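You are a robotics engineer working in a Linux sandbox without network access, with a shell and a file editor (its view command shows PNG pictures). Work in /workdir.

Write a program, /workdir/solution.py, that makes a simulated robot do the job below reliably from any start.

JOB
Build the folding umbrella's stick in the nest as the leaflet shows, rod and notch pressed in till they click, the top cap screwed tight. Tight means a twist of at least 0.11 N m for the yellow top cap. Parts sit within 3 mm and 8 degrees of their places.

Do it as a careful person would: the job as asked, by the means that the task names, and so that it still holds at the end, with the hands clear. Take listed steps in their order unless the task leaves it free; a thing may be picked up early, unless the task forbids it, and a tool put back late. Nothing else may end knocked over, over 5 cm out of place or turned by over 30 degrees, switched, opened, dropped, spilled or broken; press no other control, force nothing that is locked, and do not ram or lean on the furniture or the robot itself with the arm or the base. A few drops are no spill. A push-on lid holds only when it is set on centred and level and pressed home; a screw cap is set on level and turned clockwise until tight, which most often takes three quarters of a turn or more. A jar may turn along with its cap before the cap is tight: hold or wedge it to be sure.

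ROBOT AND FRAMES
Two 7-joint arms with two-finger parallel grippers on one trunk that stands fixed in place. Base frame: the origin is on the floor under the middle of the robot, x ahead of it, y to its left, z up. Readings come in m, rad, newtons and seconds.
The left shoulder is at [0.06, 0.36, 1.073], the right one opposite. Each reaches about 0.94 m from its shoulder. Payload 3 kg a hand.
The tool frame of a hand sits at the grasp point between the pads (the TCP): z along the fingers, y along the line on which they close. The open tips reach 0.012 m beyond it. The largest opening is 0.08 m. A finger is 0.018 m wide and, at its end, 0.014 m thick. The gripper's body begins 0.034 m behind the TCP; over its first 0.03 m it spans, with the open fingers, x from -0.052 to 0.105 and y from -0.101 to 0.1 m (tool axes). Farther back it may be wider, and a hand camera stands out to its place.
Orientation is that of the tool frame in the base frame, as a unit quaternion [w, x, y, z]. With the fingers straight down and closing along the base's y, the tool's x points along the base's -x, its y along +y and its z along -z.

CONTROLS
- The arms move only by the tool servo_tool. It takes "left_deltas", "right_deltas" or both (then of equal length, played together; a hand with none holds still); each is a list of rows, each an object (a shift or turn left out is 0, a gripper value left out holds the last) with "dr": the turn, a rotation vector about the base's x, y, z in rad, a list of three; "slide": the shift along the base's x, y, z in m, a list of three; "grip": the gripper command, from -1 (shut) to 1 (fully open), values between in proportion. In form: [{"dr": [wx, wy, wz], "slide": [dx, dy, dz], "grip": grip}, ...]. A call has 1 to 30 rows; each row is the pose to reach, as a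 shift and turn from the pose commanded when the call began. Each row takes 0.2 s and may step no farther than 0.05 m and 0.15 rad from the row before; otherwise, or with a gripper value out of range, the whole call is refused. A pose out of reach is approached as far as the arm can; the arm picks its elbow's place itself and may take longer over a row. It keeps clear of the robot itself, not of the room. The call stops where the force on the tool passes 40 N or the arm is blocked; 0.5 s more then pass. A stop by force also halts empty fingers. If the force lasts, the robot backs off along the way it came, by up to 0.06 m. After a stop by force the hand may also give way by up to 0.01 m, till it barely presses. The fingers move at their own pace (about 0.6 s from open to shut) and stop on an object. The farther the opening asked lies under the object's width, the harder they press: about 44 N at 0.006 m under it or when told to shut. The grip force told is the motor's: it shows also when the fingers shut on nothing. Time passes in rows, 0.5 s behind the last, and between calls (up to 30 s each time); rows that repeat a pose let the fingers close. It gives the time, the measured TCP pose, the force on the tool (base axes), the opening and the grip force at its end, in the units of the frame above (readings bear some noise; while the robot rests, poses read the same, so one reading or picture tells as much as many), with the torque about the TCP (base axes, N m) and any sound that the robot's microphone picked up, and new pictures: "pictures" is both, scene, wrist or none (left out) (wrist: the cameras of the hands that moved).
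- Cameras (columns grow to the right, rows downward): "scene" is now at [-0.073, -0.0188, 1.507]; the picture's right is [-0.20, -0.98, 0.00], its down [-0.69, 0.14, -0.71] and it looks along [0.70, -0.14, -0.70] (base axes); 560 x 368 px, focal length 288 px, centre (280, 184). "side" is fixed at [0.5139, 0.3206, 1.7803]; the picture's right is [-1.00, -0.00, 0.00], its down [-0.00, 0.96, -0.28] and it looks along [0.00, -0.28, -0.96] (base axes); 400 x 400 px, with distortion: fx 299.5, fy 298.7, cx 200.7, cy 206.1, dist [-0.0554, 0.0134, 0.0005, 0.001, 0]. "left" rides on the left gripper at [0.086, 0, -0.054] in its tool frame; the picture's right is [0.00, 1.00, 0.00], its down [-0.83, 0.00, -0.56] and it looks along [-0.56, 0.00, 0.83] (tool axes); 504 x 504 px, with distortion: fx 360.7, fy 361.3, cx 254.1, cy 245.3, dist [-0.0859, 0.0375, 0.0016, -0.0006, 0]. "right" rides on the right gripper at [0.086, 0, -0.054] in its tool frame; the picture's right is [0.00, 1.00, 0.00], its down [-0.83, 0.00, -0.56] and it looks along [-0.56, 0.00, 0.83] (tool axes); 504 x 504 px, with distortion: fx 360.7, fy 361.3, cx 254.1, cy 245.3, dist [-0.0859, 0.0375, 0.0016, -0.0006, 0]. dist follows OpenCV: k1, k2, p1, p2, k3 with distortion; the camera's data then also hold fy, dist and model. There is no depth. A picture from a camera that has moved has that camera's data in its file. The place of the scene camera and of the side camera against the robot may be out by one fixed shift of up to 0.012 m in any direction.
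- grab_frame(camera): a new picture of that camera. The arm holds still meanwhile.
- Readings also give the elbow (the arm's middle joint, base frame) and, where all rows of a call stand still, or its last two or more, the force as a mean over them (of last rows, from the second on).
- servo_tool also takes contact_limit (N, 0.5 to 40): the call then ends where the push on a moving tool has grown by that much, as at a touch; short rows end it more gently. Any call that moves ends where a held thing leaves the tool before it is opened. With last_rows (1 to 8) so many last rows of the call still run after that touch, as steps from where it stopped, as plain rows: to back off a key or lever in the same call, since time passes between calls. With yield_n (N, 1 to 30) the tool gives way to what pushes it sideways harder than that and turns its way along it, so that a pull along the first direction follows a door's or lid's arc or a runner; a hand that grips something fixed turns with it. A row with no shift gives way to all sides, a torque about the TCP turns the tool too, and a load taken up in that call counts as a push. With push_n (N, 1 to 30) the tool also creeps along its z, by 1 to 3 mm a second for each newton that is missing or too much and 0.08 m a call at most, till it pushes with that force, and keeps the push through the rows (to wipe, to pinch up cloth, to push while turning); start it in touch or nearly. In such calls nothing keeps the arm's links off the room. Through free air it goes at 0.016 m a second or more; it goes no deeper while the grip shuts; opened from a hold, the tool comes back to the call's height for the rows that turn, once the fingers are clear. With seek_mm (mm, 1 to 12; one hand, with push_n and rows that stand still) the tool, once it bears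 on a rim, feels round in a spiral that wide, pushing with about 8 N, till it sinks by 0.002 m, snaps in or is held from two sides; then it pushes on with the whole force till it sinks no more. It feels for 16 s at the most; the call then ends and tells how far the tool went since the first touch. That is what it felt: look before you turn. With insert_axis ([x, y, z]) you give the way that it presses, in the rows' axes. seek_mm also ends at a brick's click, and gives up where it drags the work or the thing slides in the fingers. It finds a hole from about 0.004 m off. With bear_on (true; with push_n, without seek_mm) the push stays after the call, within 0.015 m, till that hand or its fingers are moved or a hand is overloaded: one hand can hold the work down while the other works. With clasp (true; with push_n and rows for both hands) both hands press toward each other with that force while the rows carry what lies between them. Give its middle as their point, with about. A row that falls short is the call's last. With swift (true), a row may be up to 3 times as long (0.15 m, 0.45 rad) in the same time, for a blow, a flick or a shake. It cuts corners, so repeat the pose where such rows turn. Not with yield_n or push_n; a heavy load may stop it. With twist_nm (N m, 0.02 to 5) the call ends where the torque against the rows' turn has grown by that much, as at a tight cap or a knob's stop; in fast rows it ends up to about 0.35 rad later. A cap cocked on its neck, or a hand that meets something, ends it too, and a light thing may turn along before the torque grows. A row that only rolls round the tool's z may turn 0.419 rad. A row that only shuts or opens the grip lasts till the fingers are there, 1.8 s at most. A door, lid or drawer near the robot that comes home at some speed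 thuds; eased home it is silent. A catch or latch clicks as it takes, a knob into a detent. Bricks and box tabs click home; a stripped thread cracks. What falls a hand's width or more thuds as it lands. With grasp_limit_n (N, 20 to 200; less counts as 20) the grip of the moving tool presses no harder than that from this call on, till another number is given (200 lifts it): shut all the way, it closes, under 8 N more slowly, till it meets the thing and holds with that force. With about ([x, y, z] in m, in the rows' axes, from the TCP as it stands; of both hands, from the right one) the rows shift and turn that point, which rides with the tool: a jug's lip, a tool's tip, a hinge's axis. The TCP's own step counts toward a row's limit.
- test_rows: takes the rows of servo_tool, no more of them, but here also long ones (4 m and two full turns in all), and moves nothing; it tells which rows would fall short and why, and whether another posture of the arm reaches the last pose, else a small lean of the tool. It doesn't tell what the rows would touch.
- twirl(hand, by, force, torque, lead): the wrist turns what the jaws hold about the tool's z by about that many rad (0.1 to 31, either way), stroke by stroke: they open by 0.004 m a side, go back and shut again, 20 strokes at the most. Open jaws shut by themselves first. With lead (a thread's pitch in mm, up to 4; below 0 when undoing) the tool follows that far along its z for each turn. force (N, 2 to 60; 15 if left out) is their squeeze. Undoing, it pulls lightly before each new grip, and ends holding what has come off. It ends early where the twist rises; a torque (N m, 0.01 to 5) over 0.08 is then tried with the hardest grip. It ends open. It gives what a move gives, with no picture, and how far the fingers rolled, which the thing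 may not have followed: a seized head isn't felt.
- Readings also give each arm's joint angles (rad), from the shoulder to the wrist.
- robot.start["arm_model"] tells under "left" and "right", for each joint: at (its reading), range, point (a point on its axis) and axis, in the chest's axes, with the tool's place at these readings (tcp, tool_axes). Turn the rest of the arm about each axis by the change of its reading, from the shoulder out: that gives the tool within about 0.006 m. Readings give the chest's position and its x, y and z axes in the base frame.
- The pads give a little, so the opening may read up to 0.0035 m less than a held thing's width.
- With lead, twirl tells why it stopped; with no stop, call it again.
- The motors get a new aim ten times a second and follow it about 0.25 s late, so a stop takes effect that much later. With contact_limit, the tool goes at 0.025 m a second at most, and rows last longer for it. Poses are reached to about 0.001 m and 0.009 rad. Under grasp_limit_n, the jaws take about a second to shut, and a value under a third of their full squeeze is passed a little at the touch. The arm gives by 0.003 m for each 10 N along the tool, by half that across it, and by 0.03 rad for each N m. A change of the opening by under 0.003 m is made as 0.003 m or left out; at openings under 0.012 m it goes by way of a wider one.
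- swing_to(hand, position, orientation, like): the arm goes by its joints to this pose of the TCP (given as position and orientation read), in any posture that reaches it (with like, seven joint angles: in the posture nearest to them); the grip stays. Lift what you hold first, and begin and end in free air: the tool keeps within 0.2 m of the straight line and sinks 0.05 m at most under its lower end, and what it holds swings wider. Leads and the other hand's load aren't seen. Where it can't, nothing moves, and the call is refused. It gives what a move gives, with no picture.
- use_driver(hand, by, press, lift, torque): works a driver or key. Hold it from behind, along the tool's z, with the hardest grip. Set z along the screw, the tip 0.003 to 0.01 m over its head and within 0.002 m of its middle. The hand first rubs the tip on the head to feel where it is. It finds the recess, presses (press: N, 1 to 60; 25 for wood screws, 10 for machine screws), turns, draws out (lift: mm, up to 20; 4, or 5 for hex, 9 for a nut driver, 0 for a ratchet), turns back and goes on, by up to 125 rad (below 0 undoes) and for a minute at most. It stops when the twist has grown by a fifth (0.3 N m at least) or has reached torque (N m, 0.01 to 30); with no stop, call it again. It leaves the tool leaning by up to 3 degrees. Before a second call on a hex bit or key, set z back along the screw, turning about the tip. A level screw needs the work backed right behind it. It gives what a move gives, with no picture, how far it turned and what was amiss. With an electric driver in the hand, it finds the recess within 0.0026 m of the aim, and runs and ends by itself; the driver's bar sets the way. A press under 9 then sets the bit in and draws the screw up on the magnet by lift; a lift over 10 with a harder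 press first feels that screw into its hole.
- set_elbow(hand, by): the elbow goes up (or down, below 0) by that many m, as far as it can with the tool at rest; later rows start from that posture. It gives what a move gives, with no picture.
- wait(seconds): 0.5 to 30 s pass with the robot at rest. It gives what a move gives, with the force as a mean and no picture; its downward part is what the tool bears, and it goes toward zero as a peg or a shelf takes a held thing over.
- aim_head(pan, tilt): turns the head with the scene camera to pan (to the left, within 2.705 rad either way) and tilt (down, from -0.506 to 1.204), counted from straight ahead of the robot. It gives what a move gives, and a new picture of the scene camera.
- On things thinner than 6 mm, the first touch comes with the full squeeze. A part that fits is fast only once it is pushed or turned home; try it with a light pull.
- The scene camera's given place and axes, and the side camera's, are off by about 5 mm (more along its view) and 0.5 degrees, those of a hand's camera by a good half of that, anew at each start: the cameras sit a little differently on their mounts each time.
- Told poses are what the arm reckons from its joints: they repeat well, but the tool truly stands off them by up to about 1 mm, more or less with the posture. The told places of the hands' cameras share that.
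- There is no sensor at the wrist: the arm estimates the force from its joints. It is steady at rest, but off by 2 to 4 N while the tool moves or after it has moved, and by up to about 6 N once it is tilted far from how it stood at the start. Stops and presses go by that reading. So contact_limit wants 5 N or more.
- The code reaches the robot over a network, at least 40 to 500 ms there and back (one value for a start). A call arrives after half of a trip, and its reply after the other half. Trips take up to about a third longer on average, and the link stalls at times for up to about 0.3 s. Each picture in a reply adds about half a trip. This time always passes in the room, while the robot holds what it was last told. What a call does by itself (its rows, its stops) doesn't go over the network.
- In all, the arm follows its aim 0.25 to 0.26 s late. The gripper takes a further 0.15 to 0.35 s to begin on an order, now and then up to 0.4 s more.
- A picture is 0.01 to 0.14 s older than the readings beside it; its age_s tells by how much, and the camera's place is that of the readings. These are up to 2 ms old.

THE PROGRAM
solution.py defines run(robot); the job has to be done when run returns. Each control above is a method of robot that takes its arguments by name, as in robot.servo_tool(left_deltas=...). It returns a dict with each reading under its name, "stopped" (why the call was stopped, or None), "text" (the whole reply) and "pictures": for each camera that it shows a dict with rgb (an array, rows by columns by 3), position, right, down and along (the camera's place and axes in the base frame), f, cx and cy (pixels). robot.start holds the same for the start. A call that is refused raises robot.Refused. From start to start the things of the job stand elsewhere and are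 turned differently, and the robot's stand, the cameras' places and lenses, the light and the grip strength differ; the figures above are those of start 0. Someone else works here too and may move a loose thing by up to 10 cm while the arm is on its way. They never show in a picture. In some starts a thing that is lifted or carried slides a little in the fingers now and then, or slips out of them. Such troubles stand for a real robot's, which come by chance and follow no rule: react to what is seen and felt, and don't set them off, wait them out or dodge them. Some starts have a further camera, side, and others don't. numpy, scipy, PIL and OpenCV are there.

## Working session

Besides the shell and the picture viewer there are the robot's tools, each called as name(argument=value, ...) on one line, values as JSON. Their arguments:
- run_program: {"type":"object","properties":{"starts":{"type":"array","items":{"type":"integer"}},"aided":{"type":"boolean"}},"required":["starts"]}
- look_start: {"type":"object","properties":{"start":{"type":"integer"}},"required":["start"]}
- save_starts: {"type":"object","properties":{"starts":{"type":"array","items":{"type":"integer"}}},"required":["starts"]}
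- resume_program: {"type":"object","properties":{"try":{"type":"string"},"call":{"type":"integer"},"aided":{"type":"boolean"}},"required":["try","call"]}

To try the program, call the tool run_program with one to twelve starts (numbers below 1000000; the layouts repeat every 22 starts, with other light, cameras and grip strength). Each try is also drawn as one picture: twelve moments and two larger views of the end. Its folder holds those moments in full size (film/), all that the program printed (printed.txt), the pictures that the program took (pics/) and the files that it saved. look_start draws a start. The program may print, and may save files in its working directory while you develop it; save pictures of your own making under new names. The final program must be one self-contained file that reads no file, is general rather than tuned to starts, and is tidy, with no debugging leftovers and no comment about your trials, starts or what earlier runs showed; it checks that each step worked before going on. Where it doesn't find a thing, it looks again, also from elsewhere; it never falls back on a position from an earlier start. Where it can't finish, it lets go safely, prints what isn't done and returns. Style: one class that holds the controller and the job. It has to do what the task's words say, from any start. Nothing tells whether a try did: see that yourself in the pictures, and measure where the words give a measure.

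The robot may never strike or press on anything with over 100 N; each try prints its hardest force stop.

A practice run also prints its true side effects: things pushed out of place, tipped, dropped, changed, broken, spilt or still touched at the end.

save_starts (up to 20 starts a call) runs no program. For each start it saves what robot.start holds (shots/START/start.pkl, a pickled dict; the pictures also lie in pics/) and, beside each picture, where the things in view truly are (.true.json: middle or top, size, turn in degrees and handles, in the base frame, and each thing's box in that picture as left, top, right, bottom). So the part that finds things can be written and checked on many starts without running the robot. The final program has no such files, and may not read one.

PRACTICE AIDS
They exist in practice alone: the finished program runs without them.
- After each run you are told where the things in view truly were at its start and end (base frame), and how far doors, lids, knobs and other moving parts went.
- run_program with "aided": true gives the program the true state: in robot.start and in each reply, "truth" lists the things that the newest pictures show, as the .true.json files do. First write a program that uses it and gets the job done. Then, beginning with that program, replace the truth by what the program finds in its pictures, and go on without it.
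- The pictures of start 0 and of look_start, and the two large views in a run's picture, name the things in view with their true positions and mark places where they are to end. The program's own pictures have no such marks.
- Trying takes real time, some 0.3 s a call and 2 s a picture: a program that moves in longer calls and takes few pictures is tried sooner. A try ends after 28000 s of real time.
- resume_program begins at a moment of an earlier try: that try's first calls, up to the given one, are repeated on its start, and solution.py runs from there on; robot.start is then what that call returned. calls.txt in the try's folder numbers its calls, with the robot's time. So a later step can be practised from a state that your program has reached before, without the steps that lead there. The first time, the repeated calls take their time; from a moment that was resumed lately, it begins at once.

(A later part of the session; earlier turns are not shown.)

```bash
cd /workdir && ls src tools && wc -l src/*.py && cat src/00_head.py src/10_helpers.py src/12_shapes.py src/15_class.py
```

```text
src:
00_head.py
10_helpers.py
12_shapes.py
15_class.py
20_arm.py
30_move.py
40_see.py
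50_find.py
60_look.py
70_grasp.py
80_job.py

tools:
base.py
bias.py
collect.py
data.py
dbg.py
dev.py
dims.py
exp.py
fits.py
lg.sh
mk.sh
mont.py
off.py
ov.py
plans.py
   41 src/00_head.py
   69 src/10_helpers.py
  148 src/12_shapes.py
   43 src/15_class.py
  123 src/20_arm.py
  122 src/30_move.py
  184 src/40_see.py
  175 src/50_find.py
  132 src/60_look.py
  115 src/70_grasp.py
  176 src/80_job.py
 1328 total
"""Builds the folding umbrella's stick in its nest, in the order of the leaflet.

Every part is a solid of revolution. It is found by its colour, and its pose is measured by laying
its outline over the edges in the hand cameras' pictures. Grasps, views and paths are chosen with a
model of the arms and of what stands on the bench. While one hand holds a part over the stick, the
other looks on from the side; at the end it holds the notch while the cap is screwed on.

Lengths are in m and angles in rad, but the tables of shapes are in mm.
"""
import itertools
from types import SimpleNamespace as Record

import cv2
import numpy as np
from scipy.spatial.distance import cdist
from scipy.spatial.transform import Rotation

MM = 0.001
X, Y, Z = np.eye(3)
OTHER = {"left": "right", "right": "left"}
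SIDE = {"left": 1.0, "right": -1.0}
WIDE_OPEN = 0.08
SAFE_HEIGHT = 0.99  # the hands stay above this till the bench has been seen
SPARE_OPENING = 0.010  # the fingers pass a part with this much more than its width
APPROACH = 0.05  # a hand takes its last look from this far over a part
HOVER = 0.014  # a part is lined up this far over the one that it goes onto
OVERVIEW = {"left": [(0.58, 0.02), (0.66, 0.24)], "right": [(0.72, -0.08), (0.56, -0.18), (0.68, -0.32)]}

# Boxes round the hand in tool axes: x, y and z from and to, then the room to keep round each.
# A finger's y counts from the face of its pad.
FINGER_BOXES = MM * np.array([(-9, 9, 0, 14.5, -5, 12, 0.5),
                              (-10, 10, 8, 20, -14, -5, 2),
                              (-10.5, 10.5, 12, 26.5, -34, -14, 2)])
HAND_BOXES = MM * np.array([(-20, 20, -103, 103, -56, -34, 4),
                            (-30, 30, -104, 104, -100, -56, 4),
                            (-52, -26, -18, 18, -78, -43, 4),
                            (68, 106, -16, 16, -80, -46, 4),
                            (25, 72, -7, 7, -100, -68, 4),
                            (-45, 45, -90, 90, -156, -100, 4)])
PAD_MIDDLE = np.array([0.0, 0.0, 3.5 * MM])
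JOINT_LEVER = np.array([1.0, 1.0, 0.8, 0.8, 0.5, 0.5, 0.3])  # how much each joint's turn moves the hand


def unit(v):
    return v / np.linalg.norm(v, axis=-1, keepdims=True)


def turn(rotvec):
    """Rotation matrices for rotation vectors."""
    return Rotation.from_rotvec(np.array(rotvec, float)).as_matrix()


def turn_between(R_from, R_to):
    """Rotation vectors, in base axes, that take one orientation to another."""
    return Rotation.from_matrix(R_to @ np.swapaxes(R_from, -1, -2)).as_rotvec()


def axes_from(z, y):
    """Orientations with the given z, and their y as near to the given one as can be."""
    z, y = np.broadcast_arrays(unit(np.asarray(z, float)), np.asarray(y, float))
    x = unit(np.cross(y, z))
    return np.stack([x, np.cross(z, x), z], -1)


def axes_along(z):
    """Some orientation with the given z."""
    return axes_from(z, np.eye(3)[np.argmin(np.abs(z))])


def bearing(azimuth, elevation=0.0):
    """Unit vectors of the given azimuths and elevations."""
    azimuth, elevation = np.broadcast_arrays(azimuth, elevation)
    return np.stack([np.cos(azimuth) * np.cos(elevation), np.sin(azimuth) * np.cos(elevation),
                     np.sin(elevation)], -1)


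def angle_between(a, b):
    return np.arccos(np.clip(np.sum(unit(a) * unit(b), -1), -1, 1))


def rotated(R, v):
    """Each vector turned by its own matrix."""
    return (R @ np.asarray(v)[..., None])[..., 0]


def grid(*values):
    """All combinations of the values, as one array for each argument."""
    return [a.ravel() for a in np.meshgrid(*values, indexing="ij")]


def spaced(low, high, step):
    return np.linspace(low, high, int(np.ceil(abs(high - low) / step)) + 1)


def balls(centres, radius):
    """Balls as rows of x, y, z and radius."""
    return np.column_stack([centres, np.broadcast_to(radius, len(centres))])


def hand_boxes(opening):
    finger = FINGER_BOXES + np.array([0, 0, 1, 1, 0, 0, 0]) * opening / 2
    mirrored = finger[:, [0, 1, 3, 2, 4, 5, 6]] * [1, 1, -1, -1, 1, 1, 1]
    return np.vstack([finger, mirrored, HAND_BOXES])


def box_skin(box, step):
    """Points on the faces of a box."""
    low, high = box[0:6:2], box[1:6:2]
    points = np.column_stack(grid(*[spaced(a, b, step) for a, b in zip(low, high)]))
    return points[np.any((points == low) | (points == high), 1)]


def circle_marks(radius, z, x=0.0, y=0.0):
    """Points round a level circle, each with its step to the next."""
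    count = int(np.clip(2 * np.pi * radius / (1.5 * MM), 12, 64))
    outward = radius * bearing((np.arange(count) + 0.5) * 2 * np.pi / count)
    return np.hstack([outward + [x, y, z], np.cross(Z, outward) * 2 * np.pi / count])


def line_marks(corners, step=2 * MM):
    """Points along a chain of straight edges, each with its step to the next."""
    marks = []
    for a, b in zip(corners, corners[1:]):
        count = int(np.ceil(np.linalg.norm(b - a) / step))
        along = np.tile((b - a) / count, (count, 1))
        marks.append(np.hstack([a + along * (np.arange(count)[:, None] + 0.5), along]))
    return np.vstack(marks)


def lathe(profile, x=0.0, y=0.0):
    """Points all over the solid that a profile (radius, height) sweeps round an upright axis."""
    closed = np.array([(0, profile[0][1]), *profile, (0, profile[-1][1])])
    dense = np.vstack([np.linspace(a, b, int(np.linalg.norm(b - a) / (4 * MM)) + 2)[1:]
                       for a, b in zip(closed, closed[1:])])
    return np.vstack([r * bearing(spaced(0, 2 * np.pi, 4.5 * MM / max(r, MM))[1:]) + [x, y, z] for r, z in dense])


def shape(profile=(), circles=(), lines=(), line_step=2, posts=(), cover=()):
    """A shape, all in mm: its profile (radius, height), further circles and straight edges to be
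    seen, and posts (radius, height, x, y) and balls that belong to it."""
    profile = np.array(profile, float).reshape(-1, 2) * MM
    marks = [circle_marks(*circle) for circle in [*profile, *(np.array(c) * MM for c in circles)]]
    marks += [line_marks(np.array(corners) * MM, line_step * MM) for corners in lines]
    bands = np.array([(*a, *b) for a, b in zip(profile, profile[1:]) if b[1] > a[1]]).reshape(-1, 4)
    skins = [lathe([(r, 0), (r, z)], x, y) for r, z, x, y in np.reshape(posts, (-1, 4)) * MM]
    skins += [lathe(profile)] if len(profile) else []
    cover = np.vstack([np.reshape(cover, (-1, 4)) * MM] + [balls(skin, 0.0) for skin in skins])
    return Record(marks=np.vstack(marks), bands=bands, cover=cover, height=profile[:, 1].max(initial=0),
                  radius=profile[:, 0].max(initial=0))


def rectangle(x, y):
    return [(x, y, 0), (-x, y, 0), (-x, -y, 0), (x, -y, 0), (x, y, 0)]


def slab(x, y):
    """Small balls over a level rectangle."""
    return balls(np.column_stack(grid(spaced(1 - x, x - 1, 4.5), spaced(1 - y, y - 1, 4.5), [-0.7])), 1.0)


def a_frame():
    """Balls over the leaflet's stand: small ones at its near end, large ones farther along."""
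    cover = []
    for ys, step in (([-207], 8), (spaced(-190, 190, 25), 22)):
        for z in spaced(0, 265, step):
            xs = spaced(-96.5 + 150.5 * z / 265, 96.5 - 40 * z / 265, step)
            cover.append(balls(np.column_stack(grid(xs if step < 10 else xs[[0, -1]], ys, [z])), step))
    return np.vstack(cover)


SHAPES = {
    "handle": shape([(15, 0), (16, 1.3), (16, 44.8), (15.2, 46)], [(5, 46)]),
    "rod": shape([(3.5, 0), (3.5, 120)]),
    "silver tube": shape([(6.7, 0), (6.7, 7), (5, 7), (5, 104)], [(3.9, 0), (3.9, 104)]),
    "black tube": shape([(8.7, 0), (8.7, 7.3), (6.6, 7.3), (6.6, 110)], [(5.5, 0), (5.5, 110)]),
    "runner": shape([(10.4, 0), (10.4, 26.2), (15.5, 26.2), (15.5, 36)], [(7, 0), (7, 36)]),
    "notch": shape([(9.8, 0), (9.8, 10), (15.5, 10), (15.5, 18), (2.5, 18), (2.5, 30)], [(7, 0)]),
    "rosette": shape([(18.6, 0), (18.6, 4)], [(3.9, 0), (3.9, 4)]),
    "cap": shape([(12.4, 0), (12.4, 12), (9.6, 16.8)], [(3, 0)]),
    "nest": shape([(23.5, 0), (23.5, 14)], [(17, 13.4)], [rectangle(45, 55)], 4, cover=slab(45, 55)),
    "board": shape([], [(23, 5.5, -38, 90), (17, 5.5, -38, 90), (10.5, 22, 40, 90)], [rectangle(75, 125)], 6,
                   [(23, 6, -38, 90), (10.5, 22, 40, 90), (6, 8, -38, 30), (6, 14, -38, -30), (6, 13, -38, -90),
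                    (6, 10, 40, -90)], slab(75, 125)),
    "leaflet": shape(lines=[[(-96.5, 0, 0), (-96.5, -210, 0), (54, -210, 265), (54, 0, 265)],
                            [(-96.5, -210, 0), (96.5, -210, 0)]], line_step=8, cover=a_frame()),
    "pads": shape(lines=[[(x, side * y, z) for x, y, z in edge] for side in (1, -1)
                         for edge in ([(8.8, 41, 8.8), (8.8, 49, 8.8)], [(8.8, 49.6, 8), (8.8, 49.6, -5.5)],
                                      [(8, 49, -6.3), (-8, 49, -6.3)], [(-8.8, 41, -6.3), (-8.8, 48, -6.3)])],
                  line_step=0.7),
}


def body(name, p, axis=Z, R=None):
    """A shape at a pose: p is the middle of its foot, and the z of R is its axis."""
    R = axes_from(axis, Y if abs(axis[1]) < 0.9 else X) if R is None else R
    return Record(name=name, shape=SHAPES[name], p=np.array(p, float), R=R)


def carried(thing, p, R):
    """The body, given in a frame that stands at p, R, in the frame round it."""
    return body(thing.name, p + R @ thing.p, R=R @ thing.R)


def seen_from(thing, p, R):
    """The body in the frame that stands at p, R."""
    return body(thing.name, (thing.p - p) @ R, R=R.T @ thing.R)


def on_axis(thing, share):
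    """The point at that share of the body's height."""
    return thing.p + share * thing.shape.height * thing.R[:, 2]


def cover_of(thing):
    """The balls that cover a body."""
    return balls(thing.shape.cover[:, :3] @ thing.R.T + thing.p, thing.shape.cover[:, 3])


def freedom(slides=(), turns=()):
    """Ways in which a pose may be off, as rows of shift and turn of one standard deviation."""
    return np.array([(*v, 0, 0, 0) for v in slides] + [(0, 0, 0, *v) for v in turns]).reshape(-1, 6)


# Ranges of redness, blueness and lightness, counted from those of the bench's wood.
COLOURS = {"wood": [(-0.1, 0.12), (-0.2, 0.16), (-1.0, 0.6)],
           "yellow": [(-0.2, 0.3), (-3.0, -0.3), (-1.8, 0.6)],
           "blue": [(-2.0, -0.4), (0.52, 3.0), (-1.8, 0.6)],
           "grey": [(-0.3, -0.14), (0.2, 0.44), (-1.0, 0.33)],
           "slate": [(-0.45, -0.29), (0.28, 0.5), (-0.8, 0.2)],
           "white": [(-0.3, -0.12), (0.16, 0.38), (0.25, 1.2)],
           "black": [(-0.25, 0.1), (0.02, 0.4), (-3.0, -0.7)]}
WORK_AREA = (0.42, 1.08), (-0.56, 0.45)
BOARD_TOP, NEST_TOP = 12 * MM, 18 * MM
ON_BOARD = {"rod": MM * np.array([40, 90, 0]), "silver tube": MM * np.array([40, 30, 0]),
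            "black tube": MM * np.array([40, -30, 0]), "rosette": MM * np.array([-38, -30, 10])}


def part(onto, seat, width, grips, colour=None, core=0, span=0, hole=0, clicks=False, let_go=None):
    """A part, all in mm.

    It goes onto another one, with its foot at seat over the nest's plate, and is let go there or at
    let_go. It is held where it has that width, at one of the heights in grips. Seen from any side, its
    colour covers the radius core and ends within span. A blind hole is in its top (1) or foot (-1).
    """
    return Record(onto=onto, seat=seat * MM, let_go=(let_go or seat) * MM, width=width * MM, clicks=clicks,
                  grips=np.array(grips) * MM, colour=colour, core=core * MM, span=span * MM, hole=hole)


PARTS = {
    "handle": part("nest", 0, 32, (35, 39, 30, 43), "yellow", 15, 32, hole=1),
    "rod": part("handle", 24, 7, (109, 114), clicks=True),
    "silver tube": part("rod", 46, 10, (93, 98)),
    "black tube": part("silver tube", 53, 13.2, (99, 104)),
    "runner": part("black tube", 60, 31, (31, 34), "blue", 11, 27, let_go=100),
    "notch": part("black tube", 153, 31, (14, 17, 11), "grey", 10, 22, clicks=True),
    "rosette": part("notch", 171, 37.2, (2, 5, 8), "white", 14, 21),
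    "cap": part("notch", 179, 24.8, (9.5, 12, 7, 14, 4), "yellow", 9, 16, hole=-1),
}


class Trouble(Exception):
    """A step did not work out."""


class StickBuilder:
    """The controller of both arms, and the job."""

    def __init__(self, robot):
        self.robot = robot
        self.state = dict(robot.start)
        self.arms = {hand: self.read_arm_model(hand) for hand in OTHER}
        for hand, arm in self.arms.items():
            aside = np.array([[0.44, 0.42 * SIDE[hand], 1.10]])
            arm.rest = self.solve(hand, aside, axes_from(-Z, bearing(2.2))[None])[0][0]
        self.bench = SAFE_HEIGHT
        self.clutter = np.array([[0.0, 0.0, -1.0, 0.0]])
        self.bare_wood = np.zeros((0, 3))
        self.bodies = {}
        self.done = []
        self.held = {hand: None for hand in OTHER}
        self.random = np.random.default_rng(0)

    # ---------------------------------------------------------------- readings

    def call(self, control, **arguments):
        reply = getattr(self.robot, control)(**arguments)
        self.state.update(reply)
        return reply

    def pose(self, hand):
        w, x, y, z = self.state[hand + "_orientation"]
        return np.array(self.state[hand + "_position"]), Rotation.from_quat([x, y, z, w]).as_matrix()

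    def joints(self, hand):
        return np.array(self.state[hand + "_joint angles"])

    def opening(self, hand):
        return self.state[hand + "_opening"]

    def force(self, hand):
        return np.array(self.state[hand + "_ft_force"])
```

```bash
cd /workdir && cat src/20_arm.py src/30_move.py
```

```text
    # ---------------------------------------------------------------- model of the arms

    def read_arm_model(self, hand):
        """The arm's joints and its camera's mount, in the base frame."""
        told = self.state["arm_model"][hand]
        chest, chest_axes = np.array(self.state["chest position"]), np.array(self.state["chest axes"])
        limits = np.array(told["range"], float)
        limits[3, 0] = 0.52  # the arm is at full stretch here; the elbow is not to pass it
        axis = unit(np.array(told["axis"]) @ chest_axes)
        tool = np.array(told["tool_axes"]) @ chest_axes
        picture = self.state["pictures"].get(hand) or self.robot.grab_frame(camera=hand)["pictures"][hand]
        p, R = self.pose(hand)
        return Record(at=np.array(told["at"]), low=limits[:, 0], high=limits[:, 1], axis=axis,
                      cross=np.array([np.cross(np.eye(3), a) for a in axis]),
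                      point=np.array(told["point"]) @ chest_axes + chest,
                      tcp=np.array(told["tcp"]) @ chest_axes + chest, tool=axes_from(tool[2], tool[1]),
                      eye=(picture["position"] - p) @ R, eye_error=np.zeros(3),
                      eye_axes=R.T @ axes_from(picture["along"], picture["down"]))

    def chain(self, hand, q):
        """Joint points, joint axes, TCP and tool axes for rows of joint angles."""
        arm = self.arms[hand]
        R, shift = np.tile(np.eye(3), (len(q), 1, 1)), 0.0
        points, axes = [], []
        for j, K in enumerate(arm.cross):
            points.append(R @ arm.point[j] + shift)
            axes.append(R @ arm.axis[j])
            angle = (q[:, j] - arm.at[j])[:, None, None]
            R = R @ (np.eye(3) + np.sin(angle) * K + (1 - np.cos(angle)) * (K @ K))
            shift = points[-1] - R @ arm.point[j]
        return np.stack(points, 1), np.stack(axes, 1), R @ arm.tcp + shift, R @ arm.tool

    def first_guess(self, hand, p, R):
        """Elbow-up postures toward tool poses, with the last joint turned to suit."""
        arm = self.arms[hand]
        wrist = p - 0.2 * R[:, :, 2] - arm.point[0]
        q = np.tile([0.0, 0.3, 0.0, 1.8, 0.0, 1.05, 0.0], (len(p), 1))
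        q[:, 0] = np.arctan2(wrist[:, 1], wrist[:, 0]) * -SIDE[hand]
        rest = np.swapaxes(self.chain(hand, q)[3], 1, 2) @ R
        roll = -SIDE[hand] * np.arctan2(rest[:, 1, 0] - rest[:, 0, 1], rest[:, 0, 0] + rest[:, 1, 1])
        middle = (arm.low[6] + arm.high[6]) / 2
        q[:, 6] = (roll - middle + np.pi) % (2 * np.pi) - np.pi + middle
        return np.clip(q, arm.low, arm.high)

    def solve(self, hand, p, R, q=None):
        """Postures for rows of tool poses, and their strain (infinite where a pose isn't reached).

        With postures q to begin from, the joints move as little as they can, as under servo_tool.
        """
        arm = self.arms[hand]
        free = q is None
        q = self.first_guess(hand, p, R) if free else np.broadcast_to(q, (len(p), 7))
        middle, half = (arm.low + arm.high) / 2, (arm.high - arm.low) / 2
        for left in range(45 if free else 16, -1, -1):
            points, axes, tcp, tool = self.chain(hand, q)
            miss = np.hstack([p - tcp, 0.2 * turn_between(tool, R)])
            J = np.concatenate([np.cross(axes, tcp[:, None] - points), 0.2 * axes], 2).transpose(0, 2, 1)
            if left:
                inverse = np.linalg.solve(J @ J.transpose(0, 2, 1) + 1e-4 * np.eye(6), J).transpose(0, 2, 1)
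                pull = np.zeros_like(q)
                if free and left > 10:
                    pull = -0.5 * ((q - middle) / half) ** 7 - q * [0, 0, 0.12, 0, 0.03, 0, 0]
                    pull[:, 3] = 0
                step = pull + rotated(inverse, miss - rotated(J, pull))
                step /= np.maximum(1, np.abs(step).max(1, keepdims=True) / 0.3)
                q = np.clip(q + step, arm.low, arm.high)
        room = np.minimum(q - arm.low, arm.high - q)
        strain = np.sum(np.maximum(0, 1 - room / 0.45) ** 2, 1) * 3 + 0.1 * np.abs(q[:, 2])
        strain += np.maximum(0, 1 - np.linalg.svd(J, compute_uv=False)[:, -1] / 0.05) ** 2 * 2
        return q, np.where((np.linalg.norm(miss, axis=1) < 0.001) & (room.min(1) > 0.04), strain, np.inf)

    def arm_balls(self, hand, points, axes):
        """Balls round upper arm, forearm and wrist: centres for each posture, and radii."""
        shoulder, elbow, wrist, flange = points[:, 1], points[:, 3], points[:, 5], points[:, 6]
        fore, bulge, tool = (-SIDE[hand] * axes[:, j] for j in (4, 5, 6))  # the left arm is mirrored
        cover = [((shoulder + elbow) / 2, 0.09), (elbow, 0.10), (wrist - 0.29 * fore, 0.085),
                 (wrist - 0.21 * fore, 0.07), (wrist - 0.14 * fore + 0.06 * bulge, 0.06),
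                 (wrist - 0.07 * fore + 0.08 * bulge, 0.055), (wrist + 0.075 * bulge, 0.068), (wrist, 0.065),
                 (flange - 0.08 * tool, 0.055), (flange - 0.04 * tool, 0.055)]
        return np.stack([centre for centre, _ in cover], 1), np.array([radius for _, radius in cover])

    def arm_as_obstacle(self, hand, q=None, opening=None):
        """An arm as balls, as it stands or in a given posture."""
        points, axes, tcp, tool = self.chain(hand, np.array([self.joints(hand) if q is None else q]))
        centres, radii = self.arm_balls(hand, points, axes)
        boxes = hand_boxes(self.opening(hand) if opening is None else opening)
        skin = np.vstack([box_skin(box, 0.015) for box in boxes])
        return np.vstack([balls(centres[0], radii + 0.01), balls(skin @ tool[0].T + tcp[0], 0.003)])

    def hand_clearance(self, p, R, opening, world, load=None):
        """Free room round the hand, and round the balls of its load, for rows of tool poses."""
        boxes = hand_boxes(opening)
        middle, half = (boxes[:, 0:6:2] + boxes[:, 1:6:2]) / 2, (boxes[:, 1:6:2] - boxes[:, 0:6:2]) / 2
        lowest = p[:, 2:] + R[:, 2] @ middle.T - np.abs(R[:, 2]) @ half.T - boxes[:, 6]
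        room = np.minimum(lowest.min(1) - self.bench, 0.06)
        rows = np.flatnonzero(room > -0.005)
        pose, ball = np.nonzero(cdist((p - 0.04 * R[:, :, 2])[rows], world[:, :3]) - world[:, 3] < 0.18)
        pose, radius = rows[pose], world[ball, 3]
        near = np.einsum("nij,ni->nj", R[pose], world[ball, :3] - p[pose])
        if load is not None:
            room = np.minimum(room, (p[:, 2:] + R[:, 2] @ load[:, :3].T - load[:, 3]).min(1) - self.bench)
            np.minimum.at(room, pose, (cdist(near, load[:, :3]) - load[:, 3]).min(1, initial=np.inf) - radius)
        across, along = np.abs(near[:, 0]) - radius, near[:, 2] - radius
        close = (along < -0.004) | ((along < 0.04) & (across < 0.04))
        near, pose, radius = near[close], pose[close], radius[close]
        gap = np.full(len(near), np.inf)
        for centre, size, margin in zip(middle, half, boxes[:, 6]) if len(near) else ():
            out = np.abs(near - centre) - size
            inside = np.minimum(np.maximum(np.maximum(out[:, 0], out[:, 1]), out[:, 2]), 0)
            out = np.maximum(out, 0)
            gap = np.minimum(gap, np.sqrt(np.einsum("ni,ni->n", out, out)) + inside - margin)
        np.minimum.at(room, pose, gap - radius)
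        return room

    def clearance(self, hand, q, opening, world, load=None):
        """Free room round the whole arm for rows of joint angles."""
        points, axes, tcp, tool = self.chain(hand, q)
        centres, radii = self.arm_balls(hand, points, axes)
        gap = (cdist(centres.reshape(-1, 3), world[:, :3]) - world[:, 3]).min(1).reshape(len(q), -1)
        gap = np.minimum(gap, centres[:, :, 2] - self.bench) - radii
        trunk = np.minimum(tcp[:, 0], centres[:, 6:, 0].min(1)) - 0.24
        return np.minimum(np.minimum(gap.min(1), trunk), self.hand_clearance(tcp, tool, opening, world, load))

    # ---------------------------------------------------------------- moves

    def world(self, hand=None, without=None):
        """Balls round what stands on the bench and, for a hand, round the other arm."""
        known = [cover_of(thing) for name, thing in self.bodies.items() if name != without]
        return np.vstack([self.clutter, *known] + ([self.arm_as_obstacle(OTHER[hand])] if hand else []))

    def load(self, hand):
        """Balls round what the hand holds, in tool axes."""
        thing = self.held[hand]
        return thing and balls(on_axis(thing, spaced(0, 1, thing.shape.radius / thing.shape.height)[:, None]),
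                               thing.shape.radius)

    def shift(self, hand, slide=np.zeros(3), twist=np.zeros(3), step=0.02, opening=None, **options):
        """Shifts and turns the tool along a straight line from where it was last sent."""
        count = max(np.linalg.norm(slide) / step, np.linalg.norm(twist) / 0.1)
        count = int(np.clip(np.ceil(count), 1, 29))
        shares = [(i + 1) / count for i in range(count)] + [1.0]
        rows = [{"slide": (share * slide).tolist(), "dr": (share * twist).tolist()} for share in shares]
        if opening is not None:
            rows[0]["grip"] = float(np.clip(2 * opening / WIDE_OPEN - 1, -1, 1))
        return self.call("servo_tool", **{hand + "_deltas": rows}, **options)

    def glide(self, hand, p, R=None, **options):
        """Goes straight to a pose."""
        now, axes = self.pose(hand)
        return self.shift(hand, p - now, np.zeros(3) if R is None else turn_between(axes, R), **options)

    def set_fingers(self, hand, opening):
        return self.shift(hand, opening=opening)

    def ways_out(self, hand, q):
        """Chains of postures that lead from this one up, or back and up, into freer air."""
        _, _, tcp, tool = self.chain(hand, q[None])
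        inward, back = unit((self.arms[hand].point[0] - tcp[0]) * [1, 1, 0]), -tool[0, :, 2]
        shifts = [rise * Z + 0.4 * max(rise - 0.1, 0) * inward for rise in (0.04, 0.09, 0.15, 0.22, 0.30)]
        shifts += [0.08 * back, 0.1 * back + 0.05 * inward + 0.12 * Z, 0.1 * inward + 0.02 * Z, 0.16 * inward + 0.14 * Z]
        out = self.solve(hand, tcp + shifts, np.repeat(tool, len(shifts), 0), q)[0]
        return [[q]] + [[q, one] for one in out[[0, 1, 2, 3, 4, 5, 7]]] + [[q, *out[5:7]], [q, *out[7:9]]]

    def route(self, hand, goal):
        """The shortest of some chains of postures that leads to the goal with room to spare, if any."""
        world, load, opening, start = self.world(hand), self.load(hand), self.opening(hand), self.joints(hand)
        ends = self.clearance(hand, np.array([start, goal]), opening, world, load)
        end_points = self.chain(hand, np.array([start, goal]))[2]
        checked = {}

        def spare(a, b):
            key = a.tobytes() + b.tobytes()
            if key not in checked:
                q = a + np.outer(spaced(0, 1, 0.035 / max(np.abs((b - a) * JOINT_LEVER).max(), 0.035)), b - a)
                away = cdist(self.chain(hand, q)[2], end_points)
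                wanted = np.minimum((ends - 0.002 + 0.12 * away).min(1), 0.025)
                checked[key] = np.min(self.clearance(hand, q, opening, world, load) - wanted)
            return checked[key]

        chains = [out + middle + back[::-1] for out, middle, back in itertools.product(
            self.ways_out(hand, start), ([], [self.arms[hand].rest]), self.ways_out(hand, goal))]
        chains.sort(key=lambda chain: np.linalg.norm(np.diff(chain, axis=0) * JOINT_LEVER, axis=1).sum())
        for slack in (0.0, 0.008):
            for chain in chains:
                legs = list(zip(chain, chain[1:]))
                if all(spare(a, b) >= -slack for a, b in sorted(legs, key=lambda leg: np.abs(leg[1] - leg[0]).max())):
                    return legs
        return None

    def travel(self, hand, goal):
        legs = self.route(hand, goal)
        if not legs:
            raise Trouble(f"the {hand} arm has no clear way")
        self.follow(hand, legs)

    def follow(self, hand, legs):
        """Takes the arm from posture to posture, in swings short enough to stay on the checked way."""
        for a, b in legs:
            reach = np.abs((b - a) * JOINT_LEVER).max()
            if reach < 0.005:
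                continue
            for share in spaced(0, 1, 0.7 / reach)[1:]:
                q = a + share * (b - a)
                _, _, tcp, tool = self.chain(hand, q[None])
                x, y, z, w = Rotation.from_matrix(tool[0]).as_quat().tolist()
                try:
                    reply = self.call("swing_to", hand=hand, position=tcp[0].tolist(), orientation=[w, x, y, z],
                                      like=q.tolist())
                except self.robot.Refused:
                    reply = self.glide(hand, tcp[0], tool[0], step=0.04)
                if reply["stopped"]:
                    raise Trouble(f"the {hand} arm was stopped: {reply['stopped']}")

    def park(self, hand):
        rest = self.arms[hand].rest
        if np.linalg.norm(self.pose(hand)[0] - self.chain(hand, rest[None])[2][0]) > 0.02:
            self.travel(hand, rest)

    def aim_camera(self, hand, eyes, target, price=0.0, margin=0.02, also=()):
        """Points the hand's camera at the target from one of the places. Tells whether it could.

        Each place has its price. The arm keeps the margin from all things and from further balls.
        """
        arm, world = self.arms[hand], np.vstack([self.world(hand), *also])
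        index, roll = grid(np.arange(len(eyes)), np.arange(12) * np.pi / 6)
        R = axes_from((target - eyes)[index], -Z + 0.01 * X) @ turn(np.outer(roll, Z)) @ arm.eye_axes.T
        p, price = eyes[index] - R @ arm.eye, np.broadcast_to(price, len(eyes))[index]
        order = np.array([k for k in np.argsort(price) if R[k, 2, 2] < 0.1])
        options = []
        for batch in np.array_split(order, len(order) // 60 + 1):
            if options and price[batch[0]] > min(cost for cost, _ in options) - 0.6:
                break
            batch = batch[self.hand_clearance(p[batch], R[batch], WIDE_OPEN, world) > margin]
            if len(batch):
                q, cost = self.solve(hand, p[batch], R[batch])
                cost += price[batch] + 0.25 * np.linalg.norm((q - self.joints(hand)) * JOINT_LEVER, axis=1)
                good = np.isfinite(cost) & (self.clearance(hand, q, WIDE_OPEN, world) > margin)
                options += zip(cost[good], q[good])
        for _, q in sorted(options, key=lambda option: option[0])[:4]:
            legs = self.route(hand, q)
            if legs:
                self.follow(hand, legs)
                return True
        return False
```

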